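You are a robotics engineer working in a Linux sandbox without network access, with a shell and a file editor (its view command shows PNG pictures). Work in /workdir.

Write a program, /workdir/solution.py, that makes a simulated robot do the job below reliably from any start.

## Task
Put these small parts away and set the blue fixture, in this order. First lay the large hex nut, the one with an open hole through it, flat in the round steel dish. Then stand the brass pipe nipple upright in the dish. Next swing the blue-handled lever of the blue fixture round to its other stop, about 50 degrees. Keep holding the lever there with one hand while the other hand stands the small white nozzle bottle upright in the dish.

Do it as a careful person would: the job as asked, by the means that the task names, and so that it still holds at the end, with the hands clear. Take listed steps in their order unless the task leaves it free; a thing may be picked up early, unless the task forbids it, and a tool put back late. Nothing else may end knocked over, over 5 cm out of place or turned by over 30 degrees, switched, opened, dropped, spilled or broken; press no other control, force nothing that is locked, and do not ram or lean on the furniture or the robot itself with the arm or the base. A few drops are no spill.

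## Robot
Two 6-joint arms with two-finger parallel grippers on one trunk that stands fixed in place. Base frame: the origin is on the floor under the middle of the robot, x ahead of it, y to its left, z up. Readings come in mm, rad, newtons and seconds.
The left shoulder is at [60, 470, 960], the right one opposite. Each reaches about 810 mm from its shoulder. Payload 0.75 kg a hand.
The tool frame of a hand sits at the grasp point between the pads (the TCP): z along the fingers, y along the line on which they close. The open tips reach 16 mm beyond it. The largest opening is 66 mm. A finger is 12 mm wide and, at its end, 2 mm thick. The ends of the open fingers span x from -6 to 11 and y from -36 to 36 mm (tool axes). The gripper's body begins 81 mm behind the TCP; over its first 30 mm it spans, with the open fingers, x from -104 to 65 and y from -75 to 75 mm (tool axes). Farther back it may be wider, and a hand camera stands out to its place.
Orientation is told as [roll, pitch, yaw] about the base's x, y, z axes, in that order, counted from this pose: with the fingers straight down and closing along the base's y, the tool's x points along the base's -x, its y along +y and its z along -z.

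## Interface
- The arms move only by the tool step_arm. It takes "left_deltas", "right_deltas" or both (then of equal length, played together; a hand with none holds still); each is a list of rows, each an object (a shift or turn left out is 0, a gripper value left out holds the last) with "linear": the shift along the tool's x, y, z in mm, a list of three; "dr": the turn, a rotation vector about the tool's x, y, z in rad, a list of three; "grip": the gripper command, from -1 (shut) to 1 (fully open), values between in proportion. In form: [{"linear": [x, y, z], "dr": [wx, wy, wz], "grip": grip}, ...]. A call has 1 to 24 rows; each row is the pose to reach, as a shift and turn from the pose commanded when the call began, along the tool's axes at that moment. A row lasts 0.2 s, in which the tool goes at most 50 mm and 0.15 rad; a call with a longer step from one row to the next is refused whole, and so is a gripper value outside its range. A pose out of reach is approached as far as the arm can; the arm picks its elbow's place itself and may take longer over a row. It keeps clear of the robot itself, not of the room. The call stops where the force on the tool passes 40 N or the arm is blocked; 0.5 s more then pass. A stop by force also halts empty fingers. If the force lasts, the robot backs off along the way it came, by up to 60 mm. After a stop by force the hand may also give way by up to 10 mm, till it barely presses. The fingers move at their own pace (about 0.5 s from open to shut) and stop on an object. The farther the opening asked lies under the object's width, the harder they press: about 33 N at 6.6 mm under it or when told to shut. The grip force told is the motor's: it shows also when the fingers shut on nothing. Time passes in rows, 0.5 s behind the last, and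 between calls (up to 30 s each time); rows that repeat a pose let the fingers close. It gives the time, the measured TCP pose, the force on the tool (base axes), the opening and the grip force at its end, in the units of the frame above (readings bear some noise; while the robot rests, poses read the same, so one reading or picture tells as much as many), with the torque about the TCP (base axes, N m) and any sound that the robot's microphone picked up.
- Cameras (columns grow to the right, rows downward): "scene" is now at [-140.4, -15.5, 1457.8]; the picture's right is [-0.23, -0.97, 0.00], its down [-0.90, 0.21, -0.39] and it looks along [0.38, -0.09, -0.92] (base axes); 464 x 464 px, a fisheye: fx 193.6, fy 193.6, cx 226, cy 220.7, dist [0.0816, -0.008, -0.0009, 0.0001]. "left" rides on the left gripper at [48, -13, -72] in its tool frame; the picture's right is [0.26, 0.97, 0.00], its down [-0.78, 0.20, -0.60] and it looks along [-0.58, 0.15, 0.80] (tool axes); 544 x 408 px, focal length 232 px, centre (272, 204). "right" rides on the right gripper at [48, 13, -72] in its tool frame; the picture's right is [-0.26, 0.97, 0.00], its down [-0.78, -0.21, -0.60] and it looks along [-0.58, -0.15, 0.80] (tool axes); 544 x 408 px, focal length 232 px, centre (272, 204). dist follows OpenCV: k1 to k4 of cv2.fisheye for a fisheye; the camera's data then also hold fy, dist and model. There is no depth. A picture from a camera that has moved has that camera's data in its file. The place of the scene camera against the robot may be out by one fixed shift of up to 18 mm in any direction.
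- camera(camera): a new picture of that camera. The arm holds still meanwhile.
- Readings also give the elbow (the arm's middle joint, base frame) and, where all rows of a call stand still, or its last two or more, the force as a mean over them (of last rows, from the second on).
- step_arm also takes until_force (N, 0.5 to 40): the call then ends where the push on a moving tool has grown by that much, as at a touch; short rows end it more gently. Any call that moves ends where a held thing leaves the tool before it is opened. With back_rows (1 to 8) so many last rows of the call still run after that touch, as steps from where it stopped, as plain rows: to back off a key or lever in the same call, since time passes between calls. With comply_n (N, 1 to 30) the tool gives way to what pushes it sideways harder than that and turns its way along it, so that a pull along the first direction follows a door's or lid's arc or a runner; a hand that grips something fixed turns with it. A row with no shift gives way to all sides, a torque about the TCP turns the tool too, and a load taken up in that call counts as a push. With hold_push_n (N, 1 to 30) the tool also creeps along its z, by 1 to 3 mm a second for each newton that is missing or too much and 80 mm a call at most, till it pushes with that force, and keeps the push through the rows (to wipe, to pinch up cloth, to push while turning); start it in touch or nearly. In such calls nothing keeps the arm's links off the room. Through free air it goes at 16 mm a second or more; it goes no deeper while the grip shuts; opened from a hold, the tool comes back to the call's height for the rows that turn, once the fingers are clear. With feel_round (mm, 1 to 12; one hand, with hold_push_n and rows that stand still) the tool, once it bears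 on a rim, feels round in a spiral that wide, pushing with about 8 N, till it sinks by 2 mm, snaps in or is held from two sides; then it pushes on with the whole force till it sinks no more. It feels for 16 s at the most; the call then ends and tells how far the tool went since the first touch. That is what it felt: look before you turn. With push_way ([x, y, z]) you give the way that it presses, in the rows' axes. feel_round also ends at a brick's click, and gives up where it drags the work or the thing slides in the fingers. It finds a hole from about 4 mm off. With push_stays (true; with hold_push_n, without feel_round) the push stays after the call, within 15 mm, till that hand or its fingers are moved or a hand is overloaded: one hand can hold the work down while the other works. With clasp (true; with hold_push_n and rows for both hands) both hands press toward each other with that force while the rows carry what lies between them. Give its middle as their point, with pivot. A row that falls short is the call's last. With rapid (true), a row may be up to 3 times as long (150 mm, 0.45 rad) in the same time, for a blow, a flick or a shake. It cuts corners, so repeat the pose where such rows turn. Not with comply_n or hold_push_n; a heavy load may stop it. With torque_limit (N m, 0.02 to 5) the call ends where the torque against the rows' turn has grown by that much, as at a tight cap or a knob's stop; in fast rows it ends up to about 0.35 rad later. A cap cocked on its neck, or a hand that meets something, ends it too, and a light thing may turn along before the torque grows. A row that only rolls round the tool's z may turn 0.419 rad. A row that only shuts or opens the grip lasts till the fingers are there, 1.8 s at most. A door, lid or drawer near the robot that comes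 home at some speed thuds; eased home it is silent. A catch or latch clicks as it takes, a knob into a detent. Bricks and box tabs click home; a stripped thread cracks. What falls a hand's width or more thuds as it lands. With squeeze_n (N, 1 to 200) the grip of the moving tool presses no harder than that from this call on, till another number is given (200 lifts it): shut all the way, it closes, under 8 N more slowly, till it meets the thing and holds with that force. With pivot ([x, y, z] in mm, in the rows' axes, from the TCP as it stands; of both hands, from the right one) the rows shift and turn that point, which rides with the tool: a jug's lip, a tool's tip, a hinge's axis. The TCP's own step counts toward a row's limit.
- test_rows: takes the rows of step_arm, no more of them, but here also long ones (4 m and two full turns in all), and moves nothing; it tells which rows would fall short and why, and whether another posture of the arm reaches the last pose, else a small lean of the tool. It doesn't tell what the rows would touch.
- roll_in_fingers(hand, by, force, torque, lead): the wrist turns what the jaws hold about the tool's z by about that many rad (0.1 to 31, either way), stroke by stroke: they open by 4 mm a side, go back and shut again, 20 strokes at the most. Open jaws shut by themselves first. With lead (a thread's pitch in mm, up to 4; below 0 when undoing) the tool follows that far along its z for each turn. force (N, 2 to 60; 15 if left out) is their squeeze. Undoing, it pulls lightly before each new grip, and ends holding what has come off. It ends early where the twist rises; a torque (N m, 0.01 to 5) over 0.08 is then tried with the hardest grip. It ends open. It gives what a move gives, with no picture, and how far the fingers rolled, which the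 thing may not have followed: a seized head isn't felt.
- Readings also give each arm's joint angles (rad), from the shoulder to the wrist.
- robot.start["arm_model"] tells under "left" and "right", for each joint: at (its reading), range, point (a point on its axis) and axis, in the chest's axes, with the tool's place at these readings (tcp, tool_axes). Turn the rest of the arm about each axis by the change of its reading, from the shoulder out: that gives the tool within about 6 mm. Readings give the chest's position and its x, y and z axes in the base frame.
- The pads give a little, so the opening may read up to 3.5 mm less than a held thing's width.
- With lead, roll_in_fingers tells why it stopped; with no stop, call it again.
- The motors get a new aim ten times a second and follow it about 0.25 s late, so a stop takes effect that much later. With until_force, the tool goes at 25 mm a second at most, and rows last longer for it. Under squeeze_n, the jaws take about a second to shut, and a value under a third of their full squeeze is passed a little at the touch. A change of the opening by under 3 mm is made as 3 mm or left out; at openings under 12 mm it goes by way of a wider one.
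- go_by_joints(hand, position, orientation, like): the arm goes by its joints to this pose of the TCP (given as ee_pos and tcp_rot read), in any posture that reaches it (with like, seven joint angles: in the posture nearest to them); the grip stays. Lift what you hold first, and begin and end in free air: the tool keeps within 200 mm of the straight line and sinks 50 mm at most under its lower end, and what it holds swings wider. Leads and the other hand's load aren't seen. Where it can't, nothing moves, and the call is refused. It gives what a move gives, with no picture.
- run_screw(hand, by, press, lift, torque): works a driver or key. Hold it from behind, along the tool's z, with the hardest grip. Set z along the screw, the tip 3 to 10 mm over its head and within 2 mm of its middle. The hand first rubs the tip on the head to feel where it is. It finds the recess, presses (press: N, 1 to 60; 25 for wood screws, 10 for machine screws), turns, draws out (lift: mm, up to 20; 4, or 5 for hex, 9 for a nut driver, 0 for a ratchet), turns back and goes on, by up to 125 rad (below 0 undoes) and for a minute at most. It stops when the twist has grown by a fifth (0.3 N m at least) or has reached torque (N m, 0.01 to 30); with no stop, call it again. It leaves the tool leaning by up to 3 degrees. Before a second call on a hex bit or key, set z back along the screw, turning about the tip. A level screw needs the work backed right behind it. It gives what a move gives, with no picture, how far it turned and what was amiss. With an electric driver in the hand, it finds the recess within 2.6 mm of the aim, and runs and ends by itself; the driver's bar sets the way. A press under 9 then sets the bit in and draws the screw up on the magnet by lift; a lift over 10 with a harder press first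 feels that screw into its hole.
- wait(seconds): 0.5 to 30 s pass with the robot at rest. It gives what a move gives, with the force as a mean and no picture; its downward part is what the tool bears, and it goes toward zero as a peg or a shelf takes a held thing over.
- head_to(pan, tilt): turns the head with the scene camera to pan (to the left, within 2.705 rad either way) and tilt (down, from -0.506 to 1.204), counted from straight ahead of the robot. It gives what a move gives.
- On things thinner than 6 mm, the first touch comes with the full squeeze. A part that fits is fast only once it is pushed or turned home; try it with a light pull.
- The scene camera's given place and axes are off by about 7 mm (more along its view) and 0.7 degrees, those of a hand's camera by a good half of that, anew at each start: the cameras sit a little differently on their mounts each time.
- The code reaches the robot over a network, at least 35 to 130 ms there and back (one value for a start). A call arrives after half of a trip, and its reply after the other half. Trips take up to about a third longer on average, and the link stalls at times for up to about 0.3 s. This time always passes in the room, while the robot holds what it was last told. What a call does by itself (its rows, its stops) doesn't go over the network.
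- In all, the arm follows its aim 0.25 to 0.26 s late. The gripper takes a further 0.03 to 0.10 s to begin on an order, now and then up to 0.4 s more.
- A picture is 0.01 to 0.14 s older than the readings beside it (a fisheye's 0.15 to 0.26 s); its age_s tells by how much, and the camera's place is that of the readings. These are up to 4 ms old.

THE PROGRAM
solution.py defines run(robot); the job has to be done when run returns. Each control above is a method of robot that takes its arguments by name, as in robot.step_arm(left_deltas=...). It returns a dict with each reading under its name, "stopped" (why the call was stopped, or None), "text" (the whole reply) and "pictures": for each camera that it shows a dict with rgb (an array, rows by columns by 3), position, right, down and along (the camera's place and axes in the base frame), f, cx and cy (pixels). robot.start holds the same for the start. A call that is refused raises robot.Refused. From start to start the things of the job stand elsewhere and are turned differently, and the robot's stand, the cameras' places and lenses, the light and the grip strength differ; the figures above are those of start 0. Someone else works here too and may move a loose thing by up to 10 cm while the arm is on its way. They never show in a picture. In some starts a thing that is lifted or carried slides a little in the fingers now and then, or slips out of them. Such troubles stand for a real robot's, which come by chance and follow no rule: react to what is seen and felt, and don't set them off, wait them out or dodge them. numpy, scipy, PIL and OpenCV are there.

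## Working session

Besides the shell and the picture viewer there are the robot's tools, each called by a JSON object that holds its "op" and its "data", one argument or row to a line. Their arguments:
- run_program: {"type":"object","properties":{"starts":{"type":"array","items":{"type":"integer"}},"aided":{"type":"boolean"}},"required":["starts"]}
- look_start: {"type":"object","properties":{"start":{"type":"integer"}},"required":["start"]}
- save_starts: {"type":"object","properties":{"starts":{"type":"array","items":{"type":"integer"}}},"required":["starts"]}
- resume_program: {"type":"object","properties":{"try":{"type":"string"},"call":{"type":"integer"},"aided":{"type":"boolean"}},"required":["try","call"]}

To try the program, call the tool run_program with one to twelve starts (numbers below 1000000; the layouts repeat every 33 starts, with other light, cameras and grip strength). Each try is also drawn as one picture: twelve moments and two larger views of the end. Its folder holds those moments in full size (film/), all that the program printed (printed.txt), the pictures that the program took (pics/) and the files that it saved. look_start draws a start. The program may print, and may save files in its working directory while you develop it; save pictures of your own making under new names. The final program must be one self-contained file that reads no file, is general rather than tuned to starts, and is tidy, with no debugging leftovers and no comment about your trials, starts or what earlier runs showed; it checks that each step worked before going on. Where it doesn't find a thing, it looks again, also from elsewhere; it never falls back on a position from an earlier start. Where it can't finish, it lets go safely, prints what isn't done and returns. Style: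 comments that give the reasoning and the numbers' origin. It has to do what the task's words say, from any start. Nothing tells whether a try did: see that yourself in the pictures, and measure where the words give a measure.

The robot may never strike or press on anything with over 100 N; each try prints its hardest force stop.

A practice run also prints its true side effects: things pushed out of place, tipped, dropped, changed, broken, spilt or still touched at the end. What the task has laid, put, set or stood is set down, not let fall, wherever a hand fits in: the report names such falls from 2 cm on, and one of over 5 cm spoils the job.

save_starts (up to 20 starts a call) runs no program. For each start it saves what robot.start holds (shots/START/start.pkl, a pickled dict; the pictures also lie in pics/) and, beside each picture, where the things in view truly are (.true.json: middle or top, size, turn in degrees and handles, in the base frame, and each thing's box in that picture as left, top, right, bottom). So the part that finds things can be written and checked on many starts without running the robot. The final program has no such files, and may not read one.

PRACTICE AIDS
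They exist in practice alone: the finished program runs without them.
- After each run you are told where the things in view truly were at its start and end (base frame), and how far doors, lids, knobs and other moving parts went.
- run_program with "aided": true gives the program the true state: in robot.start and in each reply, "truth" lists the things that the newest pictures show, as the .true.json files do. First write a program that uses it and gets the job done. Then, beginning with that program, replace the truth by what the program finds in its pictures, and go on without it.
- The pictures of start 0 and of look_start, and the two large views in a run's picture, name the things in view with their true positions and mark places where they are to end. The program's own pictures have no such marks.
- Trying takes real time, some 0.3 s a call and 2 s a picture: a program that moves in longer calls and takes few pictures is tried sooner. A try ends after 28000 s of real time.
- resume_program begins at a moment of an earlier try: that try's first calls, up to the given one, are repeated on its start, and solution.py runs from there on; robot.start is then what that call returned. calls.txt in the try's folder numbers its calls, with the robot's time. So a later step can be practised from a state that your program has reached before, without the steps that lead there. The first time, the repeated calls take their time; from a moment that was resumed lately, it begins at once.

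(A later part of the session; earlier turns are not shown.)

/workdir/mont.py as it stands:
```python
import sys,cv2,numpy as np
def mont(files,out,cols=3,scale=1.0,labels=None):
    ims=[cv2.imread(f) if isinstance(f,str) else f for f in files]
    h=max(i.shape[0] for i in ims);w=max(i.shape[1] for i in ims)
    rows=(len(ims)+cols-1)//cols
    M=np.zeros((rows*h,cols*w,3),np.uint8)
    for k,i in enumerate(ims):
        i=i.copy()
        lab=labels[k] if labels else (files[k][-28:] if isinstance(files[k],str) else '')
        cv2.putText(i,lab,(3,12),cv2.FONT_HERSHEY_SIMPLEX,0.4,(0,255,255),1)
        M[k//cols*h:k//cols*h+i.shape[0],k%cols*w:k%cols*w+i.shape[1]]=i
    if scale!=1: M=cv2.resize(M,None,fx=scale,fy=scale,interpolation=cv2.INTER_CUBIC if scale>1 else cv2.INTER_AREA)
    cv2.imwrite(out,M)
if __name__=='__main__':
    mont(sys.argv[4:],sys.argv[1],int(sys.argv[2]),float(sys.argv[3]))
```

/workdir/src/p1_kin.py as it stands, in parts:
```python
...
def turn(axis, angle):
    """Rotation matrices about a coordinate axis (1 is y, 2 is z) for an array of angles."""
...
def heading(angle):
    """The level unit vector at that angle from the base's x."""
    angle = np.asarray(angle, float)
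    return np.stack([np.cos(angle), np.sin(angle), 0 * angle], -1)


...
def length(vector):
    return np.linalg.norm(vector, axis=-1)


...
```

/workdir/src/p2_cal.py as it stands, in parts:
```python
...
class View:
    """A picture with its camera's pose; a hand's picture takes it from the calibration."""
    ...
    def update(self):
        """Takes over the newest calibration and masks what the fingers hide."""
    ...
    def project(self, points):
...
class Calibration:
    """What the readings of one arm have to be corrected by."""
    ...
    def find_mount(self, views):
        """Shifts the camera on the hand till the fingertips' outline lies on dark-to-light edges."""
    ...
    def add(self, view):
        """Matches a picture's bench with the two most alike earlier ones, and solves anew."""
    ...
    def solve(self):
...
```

View /workdir/v/a.png

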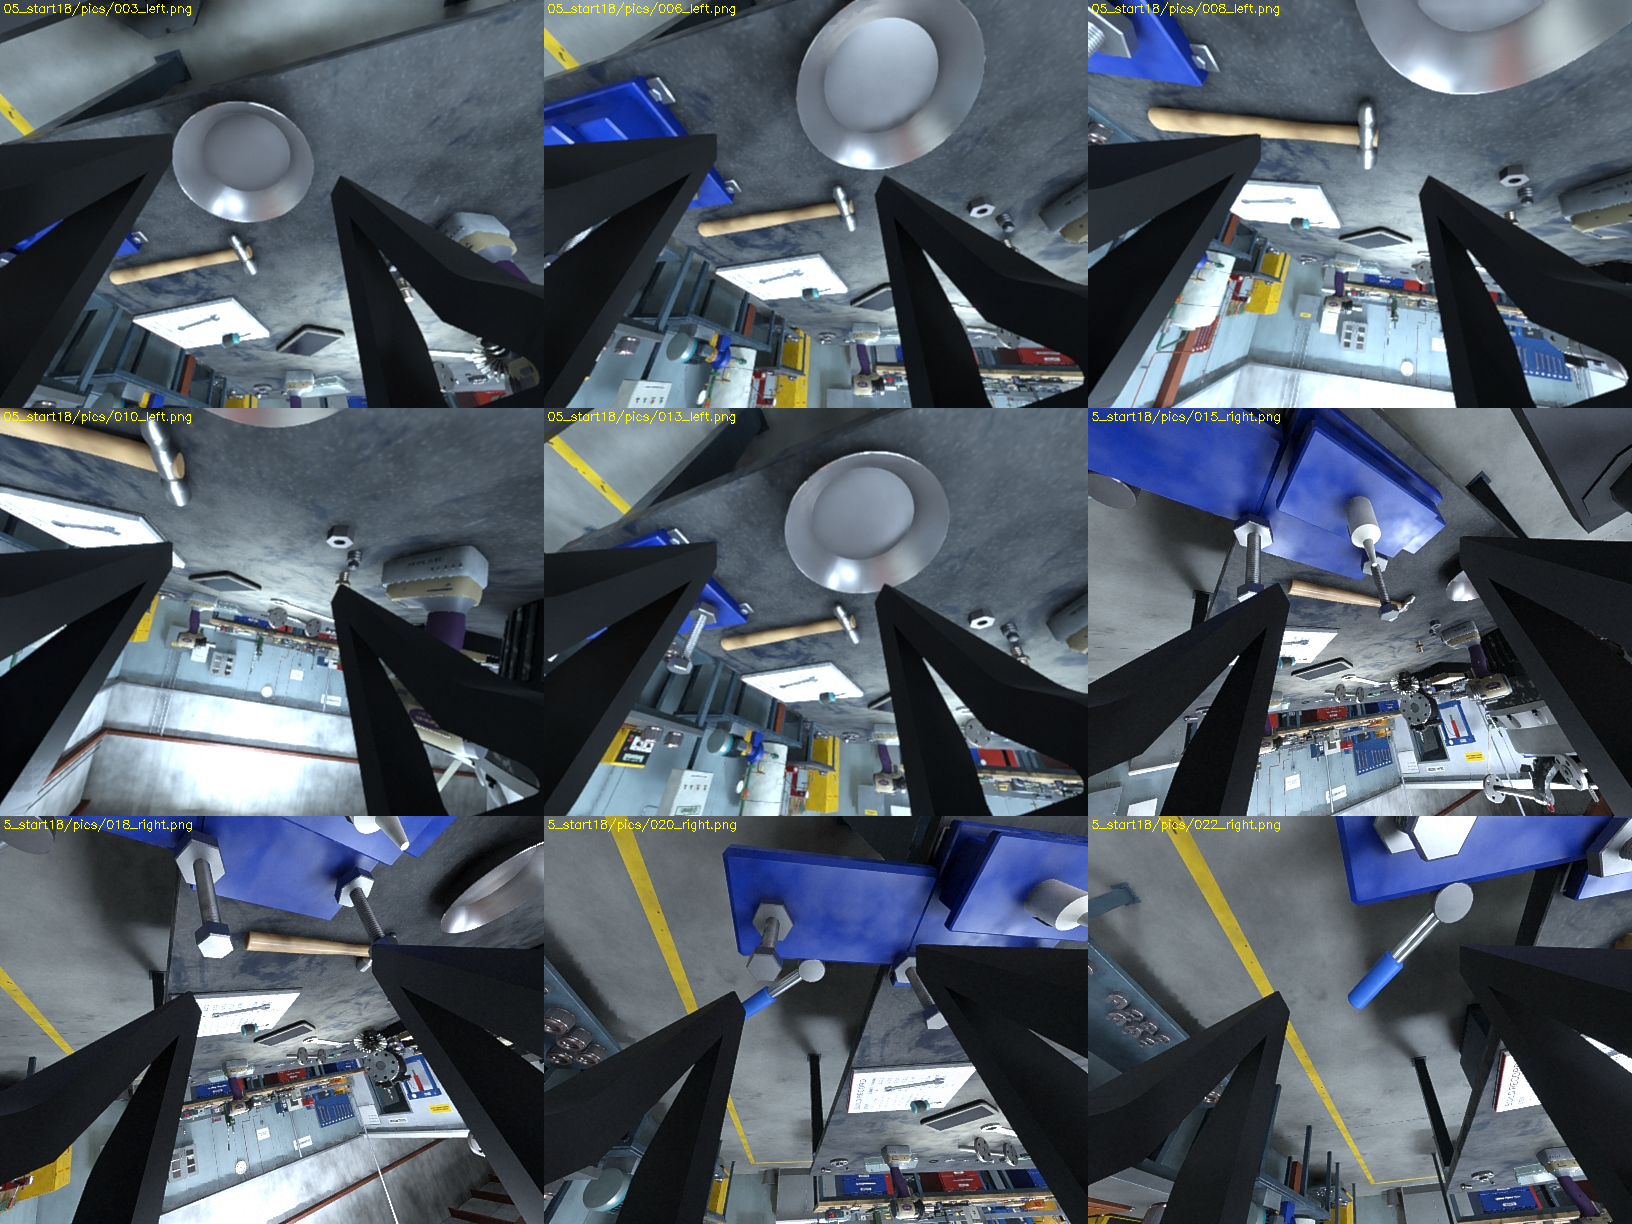

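```bash
cd /workdir; cat > dev/ld.py <<'E'
import pickle,time,sys,glob,os
sys.path.insert(0,'/workdir')
from mont import mont
exec(''.join(open(f).read() for f in sorted(glob.glob('/workdir/src/p[1-6]*.py'))))
np.set_printoptions(precision=1,suppress=True,linewidth=200)
def load(run,cal=True):
    log=pickle.load(open(f'/workdir/runs/{run}/log.pkl','rb'))
    C={h:Calibration(h) for h in ('left','right')}; V={'left':[],'right':[],'scene':[]}; T={}; last=None
    for i,e in enumerate(log):
        n,k,r=e[:3]
        if 'left_width' in r: last=r
        for t in r.get('truth') or []: T[t['name']]=t
        if n=='camera':
            for h,p in r['pictures'].items():
                v=View(p,C.get(h),last[h+'_width'] if h in C else 66); v.truth=dict(T); v.call=i; V[h].append(v)
    for h in C:
        if V[h]:
            C[h].find_mount([v for v in V[h] if v.opening>65][:4])
            for v in V[h]:
                if cal and v.opening>44: C[h].add(v)
            for v in V[h]: v.update()
    return C,V,T
def canvas(v,s=1,gamma=0.7):
    im=(255*(v.rgb[...,::-1]/255.)**gamma).astype(np.uint8)
    return cv2.resize(im,None,fx=s,fy=s,interpolation=cv2.INTER_CUBIC)
def line(im,v,X,col=(0,255,0)):
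    X=np.array(X,float); s=im.shape[1]/v.size[0]
    X=np.concatenate([a+(b-a)*np.linspace(0,1,6)[:,None] for a,b in zip(X,X[1:])])
    if (((X-v.place)@v.axes)[:,2]<10).any(): return
    u=(v.project(X)+.5)*s-.5
    cv2.polylines(im,[np.round(u*8).astype(np.int32)],False,col,1,cv2.LINE_AA,3)
def circ(c,r,n=36,ph=0): return np.array(c,float)+r*heading(np.linspace(0,2*np.pi,n+1)+ph)
def box(im,v,lo,hi,o=(0,0,0),yaw=0,col=(0,255,0)):
    c=np.array([[lo[0],lo[1]],[hi[0],lo[1]],[hi[0],hi[1]],[lo[0],hi[1]],[lo[0],lo[1]]],float)
    f=lambda X:np.array(X)@turn(2,yaw).T+o
    for z in (lo[2],hi[2]): line(im,v,f(np.c_[c,np.full(5,z)]),col)
    for p in c[:4]: line(im,v,f([[*p,lo[2]],[*p,hi[2]]]),col)
def tri(obs):
    A=np.zeros((3,3));b=np.zeros(3)
    for v,uv in obs:
        d=v.axes@np.r_[(np.array(uv)-v.centre)/v.focal,1]; d/=length(d); M=np.eye(3)-np.outer(d,d); A+=M; b+=M@v.place
    X=np.linalg.solve(A,b); return X,np.array([length(v.project(X)-uv) for v,uv in obs])
E
cat > dev/g1.py <<'E'
from ld import *
C,V,T=load('005_start12')
ims=[]
for v in V['right']+[V['left'][2],V['left'][3]]:
    im=canvas(v,1.5)
    for x in range(0,544,50): cv2.putText(im,str(x),(int(x*1.5),25),0,0.4,(0,255,255)); im[::6,int(x*1.5)]=(0,255,255)
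    for y in range(50,408,50): cv2.putText(im,str(y),(0,int(y*1.5)),0,0.4,(0,255,255)); im[int(y*1.5),::6]=(0,255,255)
    ims.append(im[:480])
mont(ims,'/workdir/v/a.png',2)
E
cd dev; python3 g1.py
```

```text
(no output)
```

View /workdir/v/a.png

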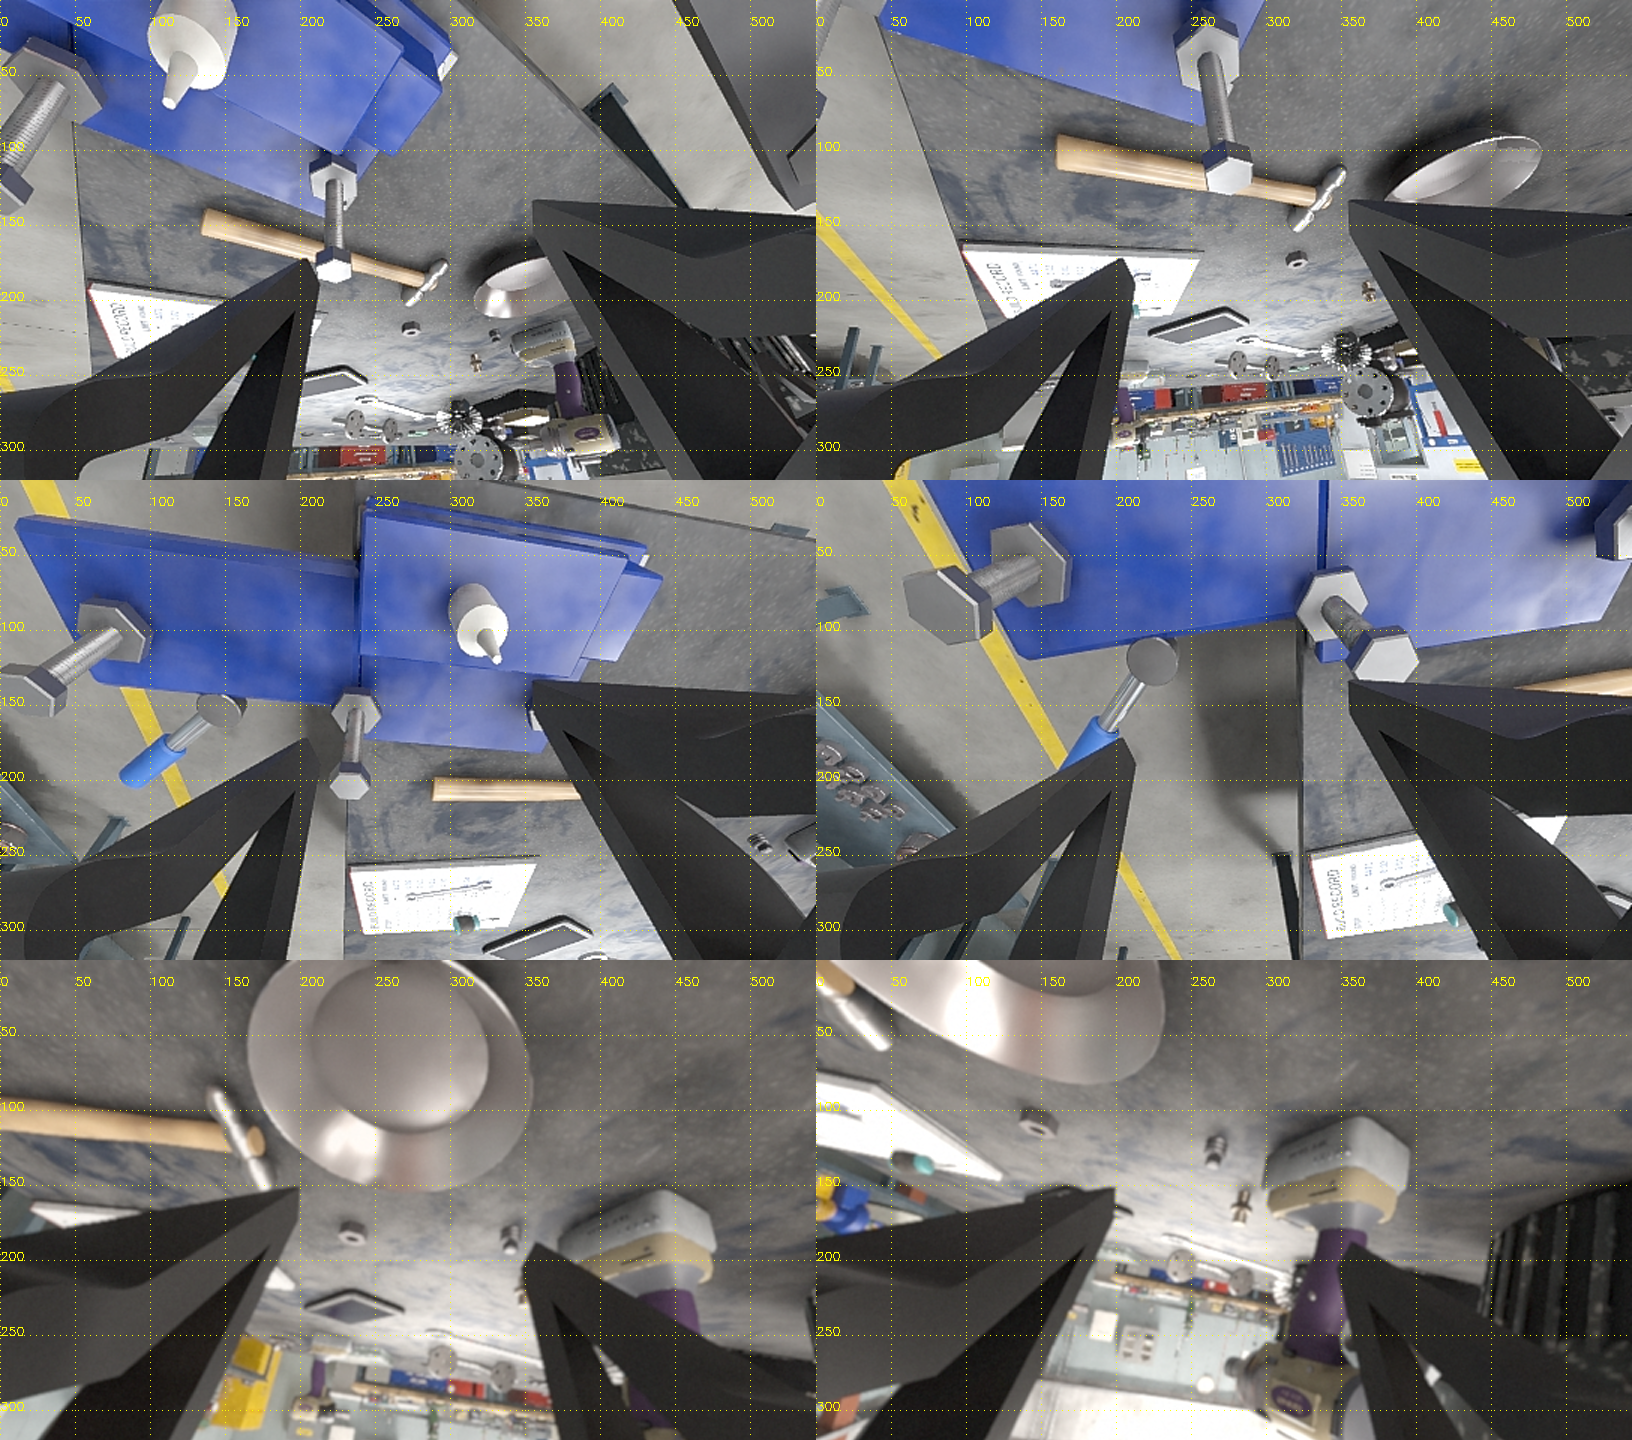

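```bash
cd /workdir; ls; ls src dev runs; cat src/p1_kin.py src/p2_cal.py
```

```text
dev
mont.py
pics
runs
shots
solution.py
src
start0
summ.py
v
dev:
a1.py
a2.py
a3.py
a4.py
a5.py
a6.py
a7.py
a8.py
an.py
e1.py
e2.py
e3.py
fing.py
g1.py
kin.py
ld.py
lib0.py
rec.py
sfm.py
sfm_004_start0.pkl
sfm_004_start11.pkl
sfm_004_start22.pkl
t1.py

runs:
003_start0
004_start0
004_start11
004_start22
005_start1
005_start12
005_start18

src:
p1_kin.py
p2_cal.py
p5_arm.py
import itertools

import cv2
import numpy as np
from scipy.ndimage import map_coordinates
from scipy.optimize import least_squares, minimize
from scipy.spatial.transform import Rotation

# --------------------------------------------------------------------------------------
# Kinematics. Lengths are in mm and angles in rad, in the base frame unless told otherwise.
# --------------------------------------------------------------------------------------

SHOULDER = {"left": np.array([60.0, 470.0, 960.0]), "right": np.array([60.0, -470.0, 960.0])}
# Link lengths as arm_model gives them; the upper arm is cranked against its joint's zero.
UPPER_ARM, CRANK, FOREARM, HAND_LENGTH = 305.85, 0.196, 300.0, 199.7
# Turns the readings (without the dummy third joint) into the angles that are used here.
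JOINT_SIGN = {"left": np.array([-1, 1, 1, -1, 1, -1]), "right": np.ones(6)}
FINGERS_DOWN = np.diag([-1.0, 1.0, -1.0])
UP = np.array([0.0, 0.0, 1.0])
FULL_OPENING = 66.0


def turn(axis, angle):
    """Rotation matrices about a coordinate axis (1 is y, 2 is z) for an array of angles."""
    angle = np.asarray(angle, float)
    i, j = (axis + 1) % 3, (axis + 2) % 3
    m = np.zeros(angle.shape + (3, 3))
    m[..., axis, axis] = 1
    m[..., i, i] = m[..., j, j] = np.cos(angle)
    m[..., j, i] = np.sin(angle)
    m[..., i, j] = -np.sin(angle)
    return m


def wrap(angle, period=2 * np.pi):
    return (angle + period / 2) % period - period / 2


def heading(angle):
    """The level unit vector at that angle from the base's x."""
    angle = np.asarray(angle, float)
    return np.stack([np.cos(angle), np.sin(angle), 0 * angle], -1)


def bearing(vector):
    return np.arctan2(vector[1], vector[0])


def length(vector):
    return np.linalg.norm(vector, axis=-1)


def tool_axes(pose):
    """A pose is (x, y, z, yaw, tilt): the fingers close along a level line and lean from
    straight down by tilt toward the heading yaw, with the camera on their underside."""
    return turn(2, pose[..., 3]) @ turn(1, -pose[..., 4]) @ FINGERS_DOWN


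def as_pose(tcp, axes):
    yaw = np.arctan2(-axes[0, 1], axes[1, 1])
    return np.r_[tcp, yaw, np.arctan2(axes[:, 2] @ heading(yaw), -axes[2, 2])]


def forward(side, q):
    """TCP, tool axes, elbow and wrist for joint angles q."""
    waist = turn(2, q[..., 0])
    elbow = SHOULDER[side] + UPPER_ARM * (waist @ turn(1, q[..., 1] + CRANK))[..., 2]
    forearm = waist @ turn(1, q[..., 1] + q[..., 2])
    wrist = elbow + FOREARM * forearm[..., 2]
    axes = forearm @ turn(2, q[..., 3]) @ turn(1, q[..., 4]) @ turn(2, q[..., 5])
    return wrist + HAND_LENGTH * axes[..., 2], axes, elbow, wrist


def inverse(side, tcp, axes):
    """Joint angles with the elbow up; a wrist out of reach gives a straight arm."""
    w = tcp - HAND_LENGTH * axes[..., 2] - SHOULDER[side]
    waist = np.arctan2(w[..., 1], w[..., 0])
    bend = np.arccos(np.clip((length(w) ** 2 - UPPER_ARM ** 2 - FOREARM ** 2)
                             / (2 * UPPER_ARM * FOREARM), -1, 1))
    upper = (np.arctan2(length(w[..., :2]), w[..., 2])
             - np.arctan2(FOREARM * np.sin(bend), UPPER_ARM + FOREARM * np.cos(bend)))
    m = np.swapaxes(turn(2, waist) @ turn(1, upper + bend), -1, -2) @ axes
    return np.stack([waist, upper - CRANK, bend + CRANK, np.arctan2(m[..., 1, 2], m[..., 0, 2]),
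                     np.arccos(np.clip(m[..., 2, 2], -1, 1)),
                     np.arctan2(m[..., 2, 1], -m[..., 2, 0])], -1)


# --------------------------------------------------------------------------------------
# Cameras and self-calibration. The joint readings are off by a few degrees, which turns
# the hand's camera too. These offsets are found from the bench's speckled top, which has
# to lie in one level plane in all pictures; the camera's seat is found from the fingertips.
# --------------------------------------------------------------------------------------

BENCH_GUESS = 880.0  # height of the workbench; only the first guess, it is then measured
# The left camera's nominal place and axes (columns: right, down, along) in the tool frame.
CAMERA_PLACE = np.array([48.2, -12.8, -72.8])
CAMERA_AXES = Rotation.from_matrix([[0.2560, -0.7758, -0.5767], [0.9667, 0.2054, 0.1528],
                                    [0.0, -0.5966, 0.8025]]).as_matrix()
# The tip of the open +y finger as the camera sees it (tool frame): a point on its outer
# edge, the two corners of its end, and a point on its inner edge.
FINGERTIP = np.array([[13.8, 43.3, -6.6], [8.9, 33.2, 17.2], [-0.9, 32.7, 15.9], [-9.6, 35.0, -9.0]])
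# Further corners of that finger; with the tip they enclose all that it hides.
FINGER_ROOT = np.array([[26, 54, -40], [-26, 36, -52], [-30, 60, -52], [26, 34, -40], [15, 56, -52.0]])


def sample(image, uv):
    return map_coordinates(image, [uv[..., 1], uv[..., 0]], order=1, mode="nearest")


def smooth(image, sigma):
    return cv2.GaussianBlur(image, (0, 0), sigma)


class View:
    """A picture with its camera's pose; a hand's picture takes it from the calibration."""

    def __init__(self, picture, calibration=None, opening=FULL_OPENING):
        self.rgb = np.asarray(picture["rgb"], np.float32)
        self.size = self.rgb.shape[1::-1]
        self.focal = float(picture["f"])
        self.centre = np.array([picture["cx"], picture["cy"]], float)
        self.fisheye = picture.get("dist") if picture.get("model") == "fisheye" else None
        self.place = np.array(picture["position"], float)
        self.axes = Rotation.from_matrix(
            np.array([picture["right"], picture["down"], picture["along"]]).T).as_matrix()
        # Edges are weighed on a log scale, which makes them independent of the exposure.
        self.log = np.log(self.rgb.mean(2) + 10)
        self.calibration, self.opening = calibration, opening
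        self.clear = np.ones(self.log.shape, np.float32)
        if calibration:
            axes = self.axes @ calibration.nominal_axes.T
            self.reading = inverse(calibration.side, self.place - axes @ calibration.nominal_place, axes)
            self.update()

    def update(self):
        """Takes over the newest calibration and masks what the fingers hide."""
        self.tcp, self.tool, self.place, self.axes = self.calibration.camera(self.reading)
        self.clear[:] = 1
        for sign in (1, -1):
            finger = (np.r_[FINGERTIP, FINGER_ROOT] - [0, (FULL_OPENING - self.opening) / 2, 0]) * [1, sign, 1]
            outline = self.project(self.tcp + finger @ self.tool.T)
            cv2.fillConvexPoly(self.clear, cv2.convexHull(np.round(outline).astype(np.int32)), 0)
        self.clear = cv2.erode(self.clear, np.ones((7, 7), np.uint8))

    def project(self, points):
        c = (points - self.place) @ self.axes
        if self.fisheye is None:
            return self.centre + self.focal * c[..., :2] / np.maximum(c[..., 2:], 1e-3)
        off_axis = length(c[..., :2])[..., None] + 1e-9
        angle = np.arctan2(off_axis, c[..., 2:])
        angle = angle * (1 + sum(k * angle ** (2 * n + 2) for n, k in enumerate(self.fisheye)))
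        return self.centre + self.focal * angle * c[..., :2] / off_axis

    def visible(self, uv):
        """1 where a pixel lies in the picture and beside the fingers, else 0."""
        inside = np.all((uv > 2) & (uv < np.array(self.size) - 3), -1)
        return inside * (sample(self.clear, uv) > 0.5)

    def ground(self, uv, z):
        """Where the rays of a hand camera's pixels meet the height z."""
        ray = np.concatenate([(uv - self.centre) / self.focal, np.ones(np.shape(uv)[:-1] + (1,))], -1) @ self.axes.T
        return self.place + ray * ((z - self.place[2]) / np.minimum(ray[..., 2:], -1e-3))

    def from_above(self, image, grid, z):
        """The image redrawn as a map of the plane at height z, and where that map is valid."""
        uv = self.project(grid.points(z)).clip(-10, 2000).astype(np.float32)
        valid = cv2.remap(self.clear, uv[..., 0], uv[..., 1], cv2.INTER_LINEAR) > 0.99
        return cv2.remap(image, uv[..., 0], uv[..., 1], cv2.INTER_LINEAR, borderMode=cv2.BORDER_REPLICATE), valid


class Grid:
    """A level raster; its columns run along x and its rows along y."""

    def __init__(self, low, high, step):
        self.low, self.step = np.array(low[:2], float), step
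        self.shape = tuple(((np.array(high[:2]) - self.low) / step + 1).astype(int)[::-1])

    def points(self, z):
        rows, columns = np.indices(self.shape)
        return np.dstack([self.low[0] + columns * self.step, self.low[1] + rows * self.step,
                          np.full(self.shape, z)])

    def point(self, cell, z):
        xy = self.low + np.asarray(cell) * self.step
        return np.concatenate([xy, np.full(xy.shape[:-1] + (1,), z)], -1)

    def cell(self, point):
        return (point[..., :2] - self.low) / self.step


BENCH_GRID = Grid((180, -300), (980, 760), 1.0)  # all of the bench that the hands can reach


def bench_texture(view, bench):
    """The bench's speckles (1 to 6 mm in size) from above, and where they can be seen."""
    image, valid = view.from_above(smooth(view.log, 0.6), BENCH_GRID, bench)
    # Beyond about 60 degrees from the vertical the speckles smear out.
    valid &= length(BENCH_GRID.points(0)[..., :2] - view.place[:2]) < 1.9 * (view.place[2] - bench)
    weight = valid.astype(np.float32)
    fine, coarse = (smooth(image * weight, s) / (smooth(weight, s) + 1e-4) for s in (1.0, 5.0))
    # Clipping keeps the strong edges of things on the bench from outweighing the speckles.
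    return np.clip(fine - coarse, -0.06, 0.06) * weight, valid


class Calibration:
    """What the readings of one arm have to be corrected by."""

    # Unknowns and their expected spread: six joint offsets (mostly in the wrist), the elbow's
    # sag at a level forearm, the camera's turn on its mount, and the bench's height.
    SPREAD = np.array([0.012, 0.012, 0.015, 0.07, 0.04, 0.015, 0.015, 0.005, 0.005, 0.005, 12.0])

    def __init__(self, side):
        self.side = side
        mirror = np.diag([1, 1 if side == "left" else -1, 1])
        self.nominal_place = mirror @ CAMERA_PLACE
        self.nominal_axes = mirror @ CAMERA_AXES * [mirror[1, 1], 1, 1]
        self.mount = self.nominal_place.copy()
        self.unknowns = np.zeros(len(self.SPREAD))
        self.views, self.matches = [], []

    @property
    def bench(self):
        return BENCH_GUESS + self.unknowns[10]

    def offsets(self, q, unknowns=None):
        """True minus read joint angles."""
        unknowns = self.unknowns if unknowns is None else unknowns
        sag = unknowns[6] * (np.sin(q[..., 1] + q[..., 2]) - 0.95)
        return unknowns[:6] + sag[..., None] * np.eye(6)[2]

    def camera(self, reading, unknowns=None):
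        """True TCP, tool axes, camera place and camera axes at a joint reading."""
        unknowns = self.unknowns if unknowns is None else unknowns
        tcp, tool, _, _ = forward(self.side, reading + self.offsets(reading, unknowns))
        askew = Rotation.from_rotvec(unknowns[7:10]).as_matrix()
        return tcp, tool, tcp + tool @ self.mount, tool @ askew @ self.nominal_axes

    def find_mount(self, views):
        """Shifts the camera on the hand till the fingertips' outline lies on dark-to-light edges."""
        points, inward = [], []
        for sign in (1, -1):
            tip = FINGERTIP * [1, sign, 1]
            for a, b, count in zip(tip, tip[1:], (10, 5, 10)):
                points.append(a + (b - a) * np.linspace(0.1, 0.9, count)[:, None])
                inward += [sign] * count
        along = np.concatenate([np.gradient(p, axis=0) for p in points])
        points, inward = np.concatenate(points), np.array(inward)

        def pixels(p, mounts):
            c = (p - mounts[..., None, :]) @ self.nominal_axes
            return views[0].centre + views[0].focal * c[..., :2] / c[..., 2:]

        tangent = pixels(points + 0.1 * along, self.mount) - pixels(points, self.mount)
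        outward = tangent[:, ::-1] * [-1, 1] * (inward / length(tangent))[:, None]
        # The fingers stand still in the picture while the background changes, so the mean shows them best.
        image = smooth(np.mean([v.rgb.max(2) for v in views], 0), 0.7)
        mount = self.nominal_place
        for reach, step, gap in ((12, 1.0, 2.0), (1.5, 0.25, 1.0)):
            span = np.arange(-reach, reach + 0.01, step)
            mounts = mount + np.array(list(itertools.product(span, repeat=3)))
            uv = pixels(points, mounts)
            outside, inside = sample(image, uv + gap * outward), sample(image, uv - gap * outward)
            contrast = (outside - inside) / (sample(image, uv + 5 * outward) + 10)
            mount = mounts[np.argmax(np.minimum(contrast, 0.6).mean(1))]
        self.mount = mount

    def add(self, view):
        """Matches a picture's bench with the two most alike earlier ones, and solves anew."""
        view.update()
        texture, valid = bench_texture(view, self.bench)
        alike = sorted(self.views, key=lambda v: length(v.place - view.place) + 150 * length(v.axes[:, 2] - view.axes[:, 2]))
        self.views.append(view)
        for other in alike[:2]:
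            here, there = self.match(texture, valid, *bench_texture(other, self.bench))
            if len(here):
                self.matches.append((len(self.views) - 1, view.project(BENCH_GRID.point(here, self.bench)),
                                     self.views.index(other), other.project(BENCH_GRID.point(there, self.bench))))
        if self.matches:
            self.solve()

    @staticmethod
    def match(texture, valid, other, other_valid, half=14, search=20):
        """Cells of two bench maps that show the same speckles."""
        both = cv2.erode((valid & other_valid).astype(np.uint8), np.ones((2 * half + 1,) * 2, np.uint8))
        edge = half + search
        stride = max(8, int(np.sqrt(both.sum() / 250)))  # about 250 patches are plenty
        here, there = [], []
        for row, column in edge + stride * np.argwhere(both[edge:-edge:stride, edge:-edge:stride]):
            fit = cv2.matchTemplate(other[row - edge:row + edge + 1, column - edge:column + edge + 1],
                                    texture[row - half:row + half + 1, column - half:column + half + 1],
                                    cv2.TM_CCOEFF_NORMED)
            _, best, _, (x, y) = cv2.minMaxLoc(fit)
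            if best > 0.45 and 0 < x < 2 * search and 0 < y < 2 * search:
                # A parabola through the peak gives the fraction of a cell.
                peak = [(a - c) / (2 * (a + c - 2 * best) - 1e-9)
                        for a, c in ((fit[y, x - 1], fit[y, x + 1]), (fit[y - 1, x], fit[y + 1, x]))]
                here.append((column, row))
                there.append((column + x - search + peak[0], row + y - search + peak[1]))
        here, there = np.array(here, float), np.array(there, float)
        if len(here) >= 12:
            # Only points of one plane agree on a homography; that drops the things on the bench.
            _, agree = cv2.findHomography(here, there, cv2.RANSAC, 0.7)
            if agree is not None and agree.sum() >= 12:
                return here[agree.ravel() > 0], there[agree.ravel() > 0]
        return [], []

    def solve(self):
        readings = np.array([v.reading for v in self.views])
        first = np.concatenate([np.full(len(m[1]), m[0]) for m in self.matches])
        second = np.concatenate([np.full(len(m[3]), m[2]) for m in self.matches])
        focal, centre = self.views[0].focal, self.views[0].centre
        rays = (np.concatenate([m[1] for m in self.matches]) - centre) / focal
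        rays = np.c_[rays, np.ones(len(rays))]
        seen = np.concatenate([m[3] for m in self.matches])
        # The points of one pair share the pose's own noise, so a pair counts as about ten points.
        weight = np.concatenate([np.full(len(m[1]), np.sqrt(10 / len(m[1]))) for m in self.matches])[:, None]

        def misfit(scaled):
            unknowns = scaled * self.SPREAD
            _, _, place, axes = self.camera(readings, unknowns)
            ray = np.einsum("nij,nj->ni", axes[first], rays)
            point = place[first] + ray * ((BENCH_GUESS + unknowns[10] - place[first, 2]) / ray[:, 2])[:, None]
            c = np.einsum("ni,nij->nj", point - place[second], axes[second])
            error = (centre + focal * c[:, :2] / c[:, 2:] - seen) / 0.5  # good to half a pixel
            return np.r_[(weight * error / (1 + (error / 2) ** 2) ** 0.25).ravel(), scaled]

        self.unknowns = least_squares(misfit, self.unknowns / self.SPREAD, max_nfev=30).x * self.SPREAD
        for view in self.views:
            view.update()
```

```bash
cd /workdir; cat src/p5_arm.py dev/rec.py dev/ld.py dev/e3.py mont.py
```

```text
# --------------------------------------------------------------------------------------
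# Moving an arm. Poses are true ones; the calibration and the joints' friction are allowed for.
# --------------------------------------------------------------------------------------

FAST, CARRY, SLOW = 32.0, 20.0, 6.0  # mm a row of 0.2 s
MM_PER_RAD = 350.0  # weighs turns against shifts, so a fast row turns by 0.09 rad at most


def spread_out(poses, step):
    """Poses along the straight legs between the given ones, at most a step apart."""
    poses = np.array(poses, float)
    path = [poses[:1]]
    for a, b in zip(poses, poses[1:]):
        count = int(np.ceil(max(length((b - a)[:3]), MM_PER_RAD * length((b - a)[3:]), 1e-6) / step))
        path.append(a + (b - a) * np.linspace(0, 1, count + 1)[1:, None])
    return np.concatenate(path)


class Arm:
    def __init__(self, robot, side):
        self.robot, self.side = robot, side
        self.calibration = Calibration(side)
        self.take(robot.start)
        self.command = self.reading.copy()
        self.lead = np.zeros(6)  # command minus reading, midway between a joint's two ways of moving

    def take(self, reply):
        self.reading = np.array(reply[self.side + "_joint angles"])[[0, 1, 3, 4, 5, 6]] * JOINT_SIGN[self.side]
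        self.opening = reply[self.side + "_width"]

    @property
    def joints(self):
        return self.reading + self.calibration.offsets(self.reading)

    @property
    def pose(self):
        return as_pose(*forward(self.side, self.joints)[:2])

    def look(self, calibrate=True):
        picture = self.robot.camera(camera=self.side)["pictures"][self.side]
        view = View(picture, self.calibration, self.opening)
        if calibrate:
            self.calibration.add(view)
        return view

    def friction(self, q):
        """How far each joint trails its command while it moves; the shoulder's grows with its load."""
        band = np.tile([0.003, 0.0, 0.008, 0.006, 0.005, 0.006], (len(q), 1))
        band[:, 1] = 0.010 + 0.011 * length((forward(self.side, q)[3] - SHOULDER[self.side])[:, :2]) / 550
        return band

    def follow(self, poses, step, grip=None, touching=False):
        """Goes through the poses in straight legs. False if the robot stopped the move."""
        path = spread_out([self.pose, *poses], step)
        if step > SLOW:  # the last row is split, so that the arm does not swing past its aim
            path = np.r_[path[:-1], path[-2] + (path[-1] - path[-2]) * np.array([[0.55], [0.85], [1.0]])]
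        q = inverse(self.side, path[:, :3], tool_axes(path))
        q -= self.calibration.offsets(q)
        q += (self.reading - q[0]) * np.linspace(1, 0, len(q))[:, None]
        band = self.friction(q)
        # Each joint is commanded ahead by its friction, in the way in which it is to move.
        way = np.clip((self.command - self.reading - self.lead) / band[0], -1, 1)
        turned_at, commands = q[0], []
        for target, width in zip(q[1:], band[1:]):
            moves = np.abs(target - turned_at) > 0.0015
            way = np.where(moves, np.sign(target - turned_at), way)
            turned_at = np.where(moves, target, turned_at)
            commands.append(target + self.lead + way * width)
        before = self.reading
        if not self.send(commands, grip):
            return False
        if not touching:  # a push against something would be mistaken for the arm's own weight
            trail = self.command - self.reading
            moved = (np.abs(way) == 1) & (np.abs(self.reading - before) > 0.003)
            self.lead = np.where(moved, trail - way * band[-1], np.clip(self.lead, trail - band[-1], trail + band[-1]))
        return True

    def send(self, commands, grip=None):
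        """Plays joint commands as step_arm rows."""
        queue = []
        for a, b in zip([self.command, *commands], commands):
            (p, axes, _, _), (p_next, axes_next, _, _) = forward(self.side, a), forward(self.side, b)
            angle = Rotation.from_matrix(axes.T @ axes_next).magnitude()
            count = int(max(length(p_next - p) / 44, angle / 0.11)) + 1  # within a row's 50 mm and 0.15 rad
            queue += [a + (b - a) * (k + 1) / count for k in range(count)]
        for start in range(0, len(queue), 24):
            chunk = np.array(queue[start:start + 24])
            origin, axes, _, _ = forward(self.side, self.command)
            tcps, aims, _, _ = forward(self.side, chunk)
            turns = Rotation.from_matrix(axes.T @ aims).as_rotvec()
            rows = [{"linear": shift.tolist(), "dr": dr.tolist()} for shift, dr in zip((tcps - origin) @ axes, turns)]
            if grip is not None:
                rows[0]["grip"] = float(np.clip(2 * grip / FULL_OPENING - 1, -1, 1))
            reply = self.robot.step_arm(**{self.side + "_deltas": rows})
            self.take(reply)
            self.command = chunk[-1]
            if reply["stopped"]:  # the robot has dropped the old command
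                self.command, self.lead = self.reading.copy(), np.zeros(6)
                return False
        return True

    def settle(self, pose, within=1.2):
        """Corrects what friction has left of the way to a pose."""
        for _ in range(3):
            if length((self.pose - pose)[:3]) < within:
                break
            if not self.follow([pose], SLOW):
                return False
        return length((self.pose - pose)[:3]) < within + 3

    def grip(self, opening):
        """Opens or shuts to a width, and waits till the fingers are there."""
        return self.send([self.command] * 3, opening)



# ---- development only: records every call
import pickle as _pickle
class _Rec:
    def __init__(s,robot):
        s._r=robot; s.start=robot.start; s.Refused=robot.Refused; s.log=[('start',None,s._cl(robot.start))]; s.truth={}
        s._t(robot.start)
    def _t(s,r):
        for t in r.get('truth') or []: s.truth[t['name']]=t
    def _cl(s,r):
        o={k:v for k,v in dict(r).items() if k!='pictures'}
        o['pictures']={c:dict(p) for c,p in (r.get('pictures') or {}).items()}
        return o
    def note(s,*a): s.log.append(('note',a,{'pictures':{}}))
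    def __getattr__(s,n):
        f=getattr(s._r,n)
        def g(**k):
            r=f(**k); s.log.append((n,k,s._cl(r))); s._t(r)
            if r.get('stopped'): print('STOP call',len(s.log)-1,r['stopped'])
            return r
        return g
_run=run
def run(robot):
    global REC
    REC=_Rec(robot)
    try: _run(REC)
    finally: _pickle.dump(REC.log,open('log.pkl','wb'))
import pickle,time,sys,glob,os
sys.path.insert(0,'/workdir')
from mont import mont
exec(''.join(open(f).read() for f in sorted(glob.glob('/workdir/src/p[1-6]*.py'))))
np.set_printoptions(precision=1,suppress=True,linewidth=200)
def load(run,cal=True):
    log=pickle.load(open(f'/workdir/runs/{run}/log.pkl','rb'))
    C={h:Calibration(h) for h in ('left','right')}; V={'left':[],'right':[],'scene':[]}; T={}; last=None
    for i,e in enumerate(log):
        n,k,r=e[:3]
        if 'left_width' in r: last=r
        for t in r.get('truth') or []: T[t['name']]=t
        if n=='camera':
            for h,p in r['pictures'].items():
                v=View(p,C.get(h),last[h+'_width'] if h in C else 66); v.truth=dict(T); v.call=i; V[h].append(v)
    for h in C:
        if V[h]:
            C[h].find_mount([v for v in V[h] if v.opening>65][:4])
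            for v in V[h]:
                if cal and v.opening>44: C[h].add(v)
            for v in V[h]: v.update()
    return C,V,T
def canvas(v,s=1,gamma=0.7):
    im=(255*(v.rgb[...,::-1]/255.)**gamma).astype(np.uint8)
    return cv2.resize(im,None,fx=s,fy=s,interpolation=cv2.INTER_CUBIC)
def line(im,v,X,col=(0,255,0)):
    X=np.array(X,float); s=im.shape[1]/v.size[0]
    X=np.concatenate([a+(b-a)*np.linspace(0,1,6)[:,None] for a,b in zip(X,X[1:])])
    if (((X-v.place)@v.axes)[:,2]<10).any(): return
    u=(v.project(X)+.5)*s-.5
    cv2.polylines(im,[np.round(u*8).astype(np.int32)],False,col,1,cv2.LINE_AA,3)
def circ(c,r,n=36,ph=0): return np.array(c,float)+r*heading(np.linspace(0,2*np.pi,n+1)+ph)
def box(im,v,lo,hi,o=(0,0,0),yaw=0,col=(0,255,0)):
    c=np.array([[lo[0],lo[1]],[hi[0],lo[1]],[hi[0],hi[1]],[lo[0],hi[1]],[lo[0],lo[1]]],float)
    f=lambda X:np.array(X)@turn(2,yaw).T+o
    for z in (lo[2],hi[2]): line(im,v,f(np.c_[c,np.full(5,z)]),col)
    for p in c[:4]: line(im,v,f([[*p,lo[2]],[*p,hi[2]]]),col)
def tri(obs):
    A=np.zeros((3,3));b=np.zeros(3)
    for v,uv in obs:
        d=v.axes@np.r_[(np.array(uv)-v.centre)/v.focal,1]; d/=length(d); M=np.eye(3)-np.outer(d,d); A+=M; b+=M@v.place
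    X=np.linalg.solve(A,b); return X,np.array([length(v.project(X)-uv) for v,uv in obs])
def run(robot):
    np.set_printoptions(precision=1,suppress=True)
    L,R=Arm(robot,'left'),Arm(robot,'right')
    robot.head_to(pan=0.0,tilt=0.7)
    errs=[]
    def go(a,p):
        p=np.array(p,float); a.follow([p],FAST); errs.append(length((a.pose-p)[:3])); return a.look()
    if L.pose[0]>340: L.follow([[300,L.pose[1],1115,0,0]],FAST)
    V=[go(L,p) for p in ([270,390,1100,-0.5,0.1],[300,280,1090,-0.5,0.25],[390,270,1060,-0.2,0.55],[400,370,1040,0.0,0.8])]
    L.calibration.find_mount(V); L.calibration.solve()
    go(L,[270,330,1090,-0.6,0.3])
    V=[go(R,p) for p in ([290,-130,1130,0.9,0.45],[370,-130,1120,0.7,0.6],[330,-250,1130,0.4,0.15],[430,-340,1100,0.1,0.1])]
    R.calibration.find_mount(V); R.calibration.solve()
    robot.camera(camera='scene')
    print(np.array(errs))
    for a in (L,R): print([len(m[1]) for m in a.calibration.matches],a.calibration.unknowns[:6]*57.3,a.calibration.bench)
import sys,cv2,numpy as np
def mont(files,out,cols=3,scale=1.0,labels=None):
    ims=[cv2.imread(f) if isinstance(f,str) else f for f in files]
    h=max(i.shape[0] for i in ims);w=max(i.shape[1] for i in ims)
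    rows=(len(ims)+cols-1)//cols
    M=np.zeros((rows*h,cols*w,3),np.uint8)
    for k,i in enumerate(ims):
        i=i.copy()
        lab=labels[k] if labels else (files[k][-28:] if isinstance(files[k],str) else '')
        cv2.putText(i,lab,(3,12),cv2.FONT_HERSHEY_SIMPLEX,0.4,(0,255,255),1)
        M[k//cols*h:k//cols*h+i.shape[0],k%cols*w:k%cols*w+i.shape[1]]=i
    if scale!=1: M=cv2.resize(M,None,fx=scale,fy=scale,interpolation=cv2.INTER_CUBIC if scale>1 else cv2.INTER_AREA)
    cv2.imwrite(out,M)
if __name__=='__main__':
    mont(sys.argv[4:],sys.argv[1],int(sys.argv[2]),float(sys.argv[3]))
```

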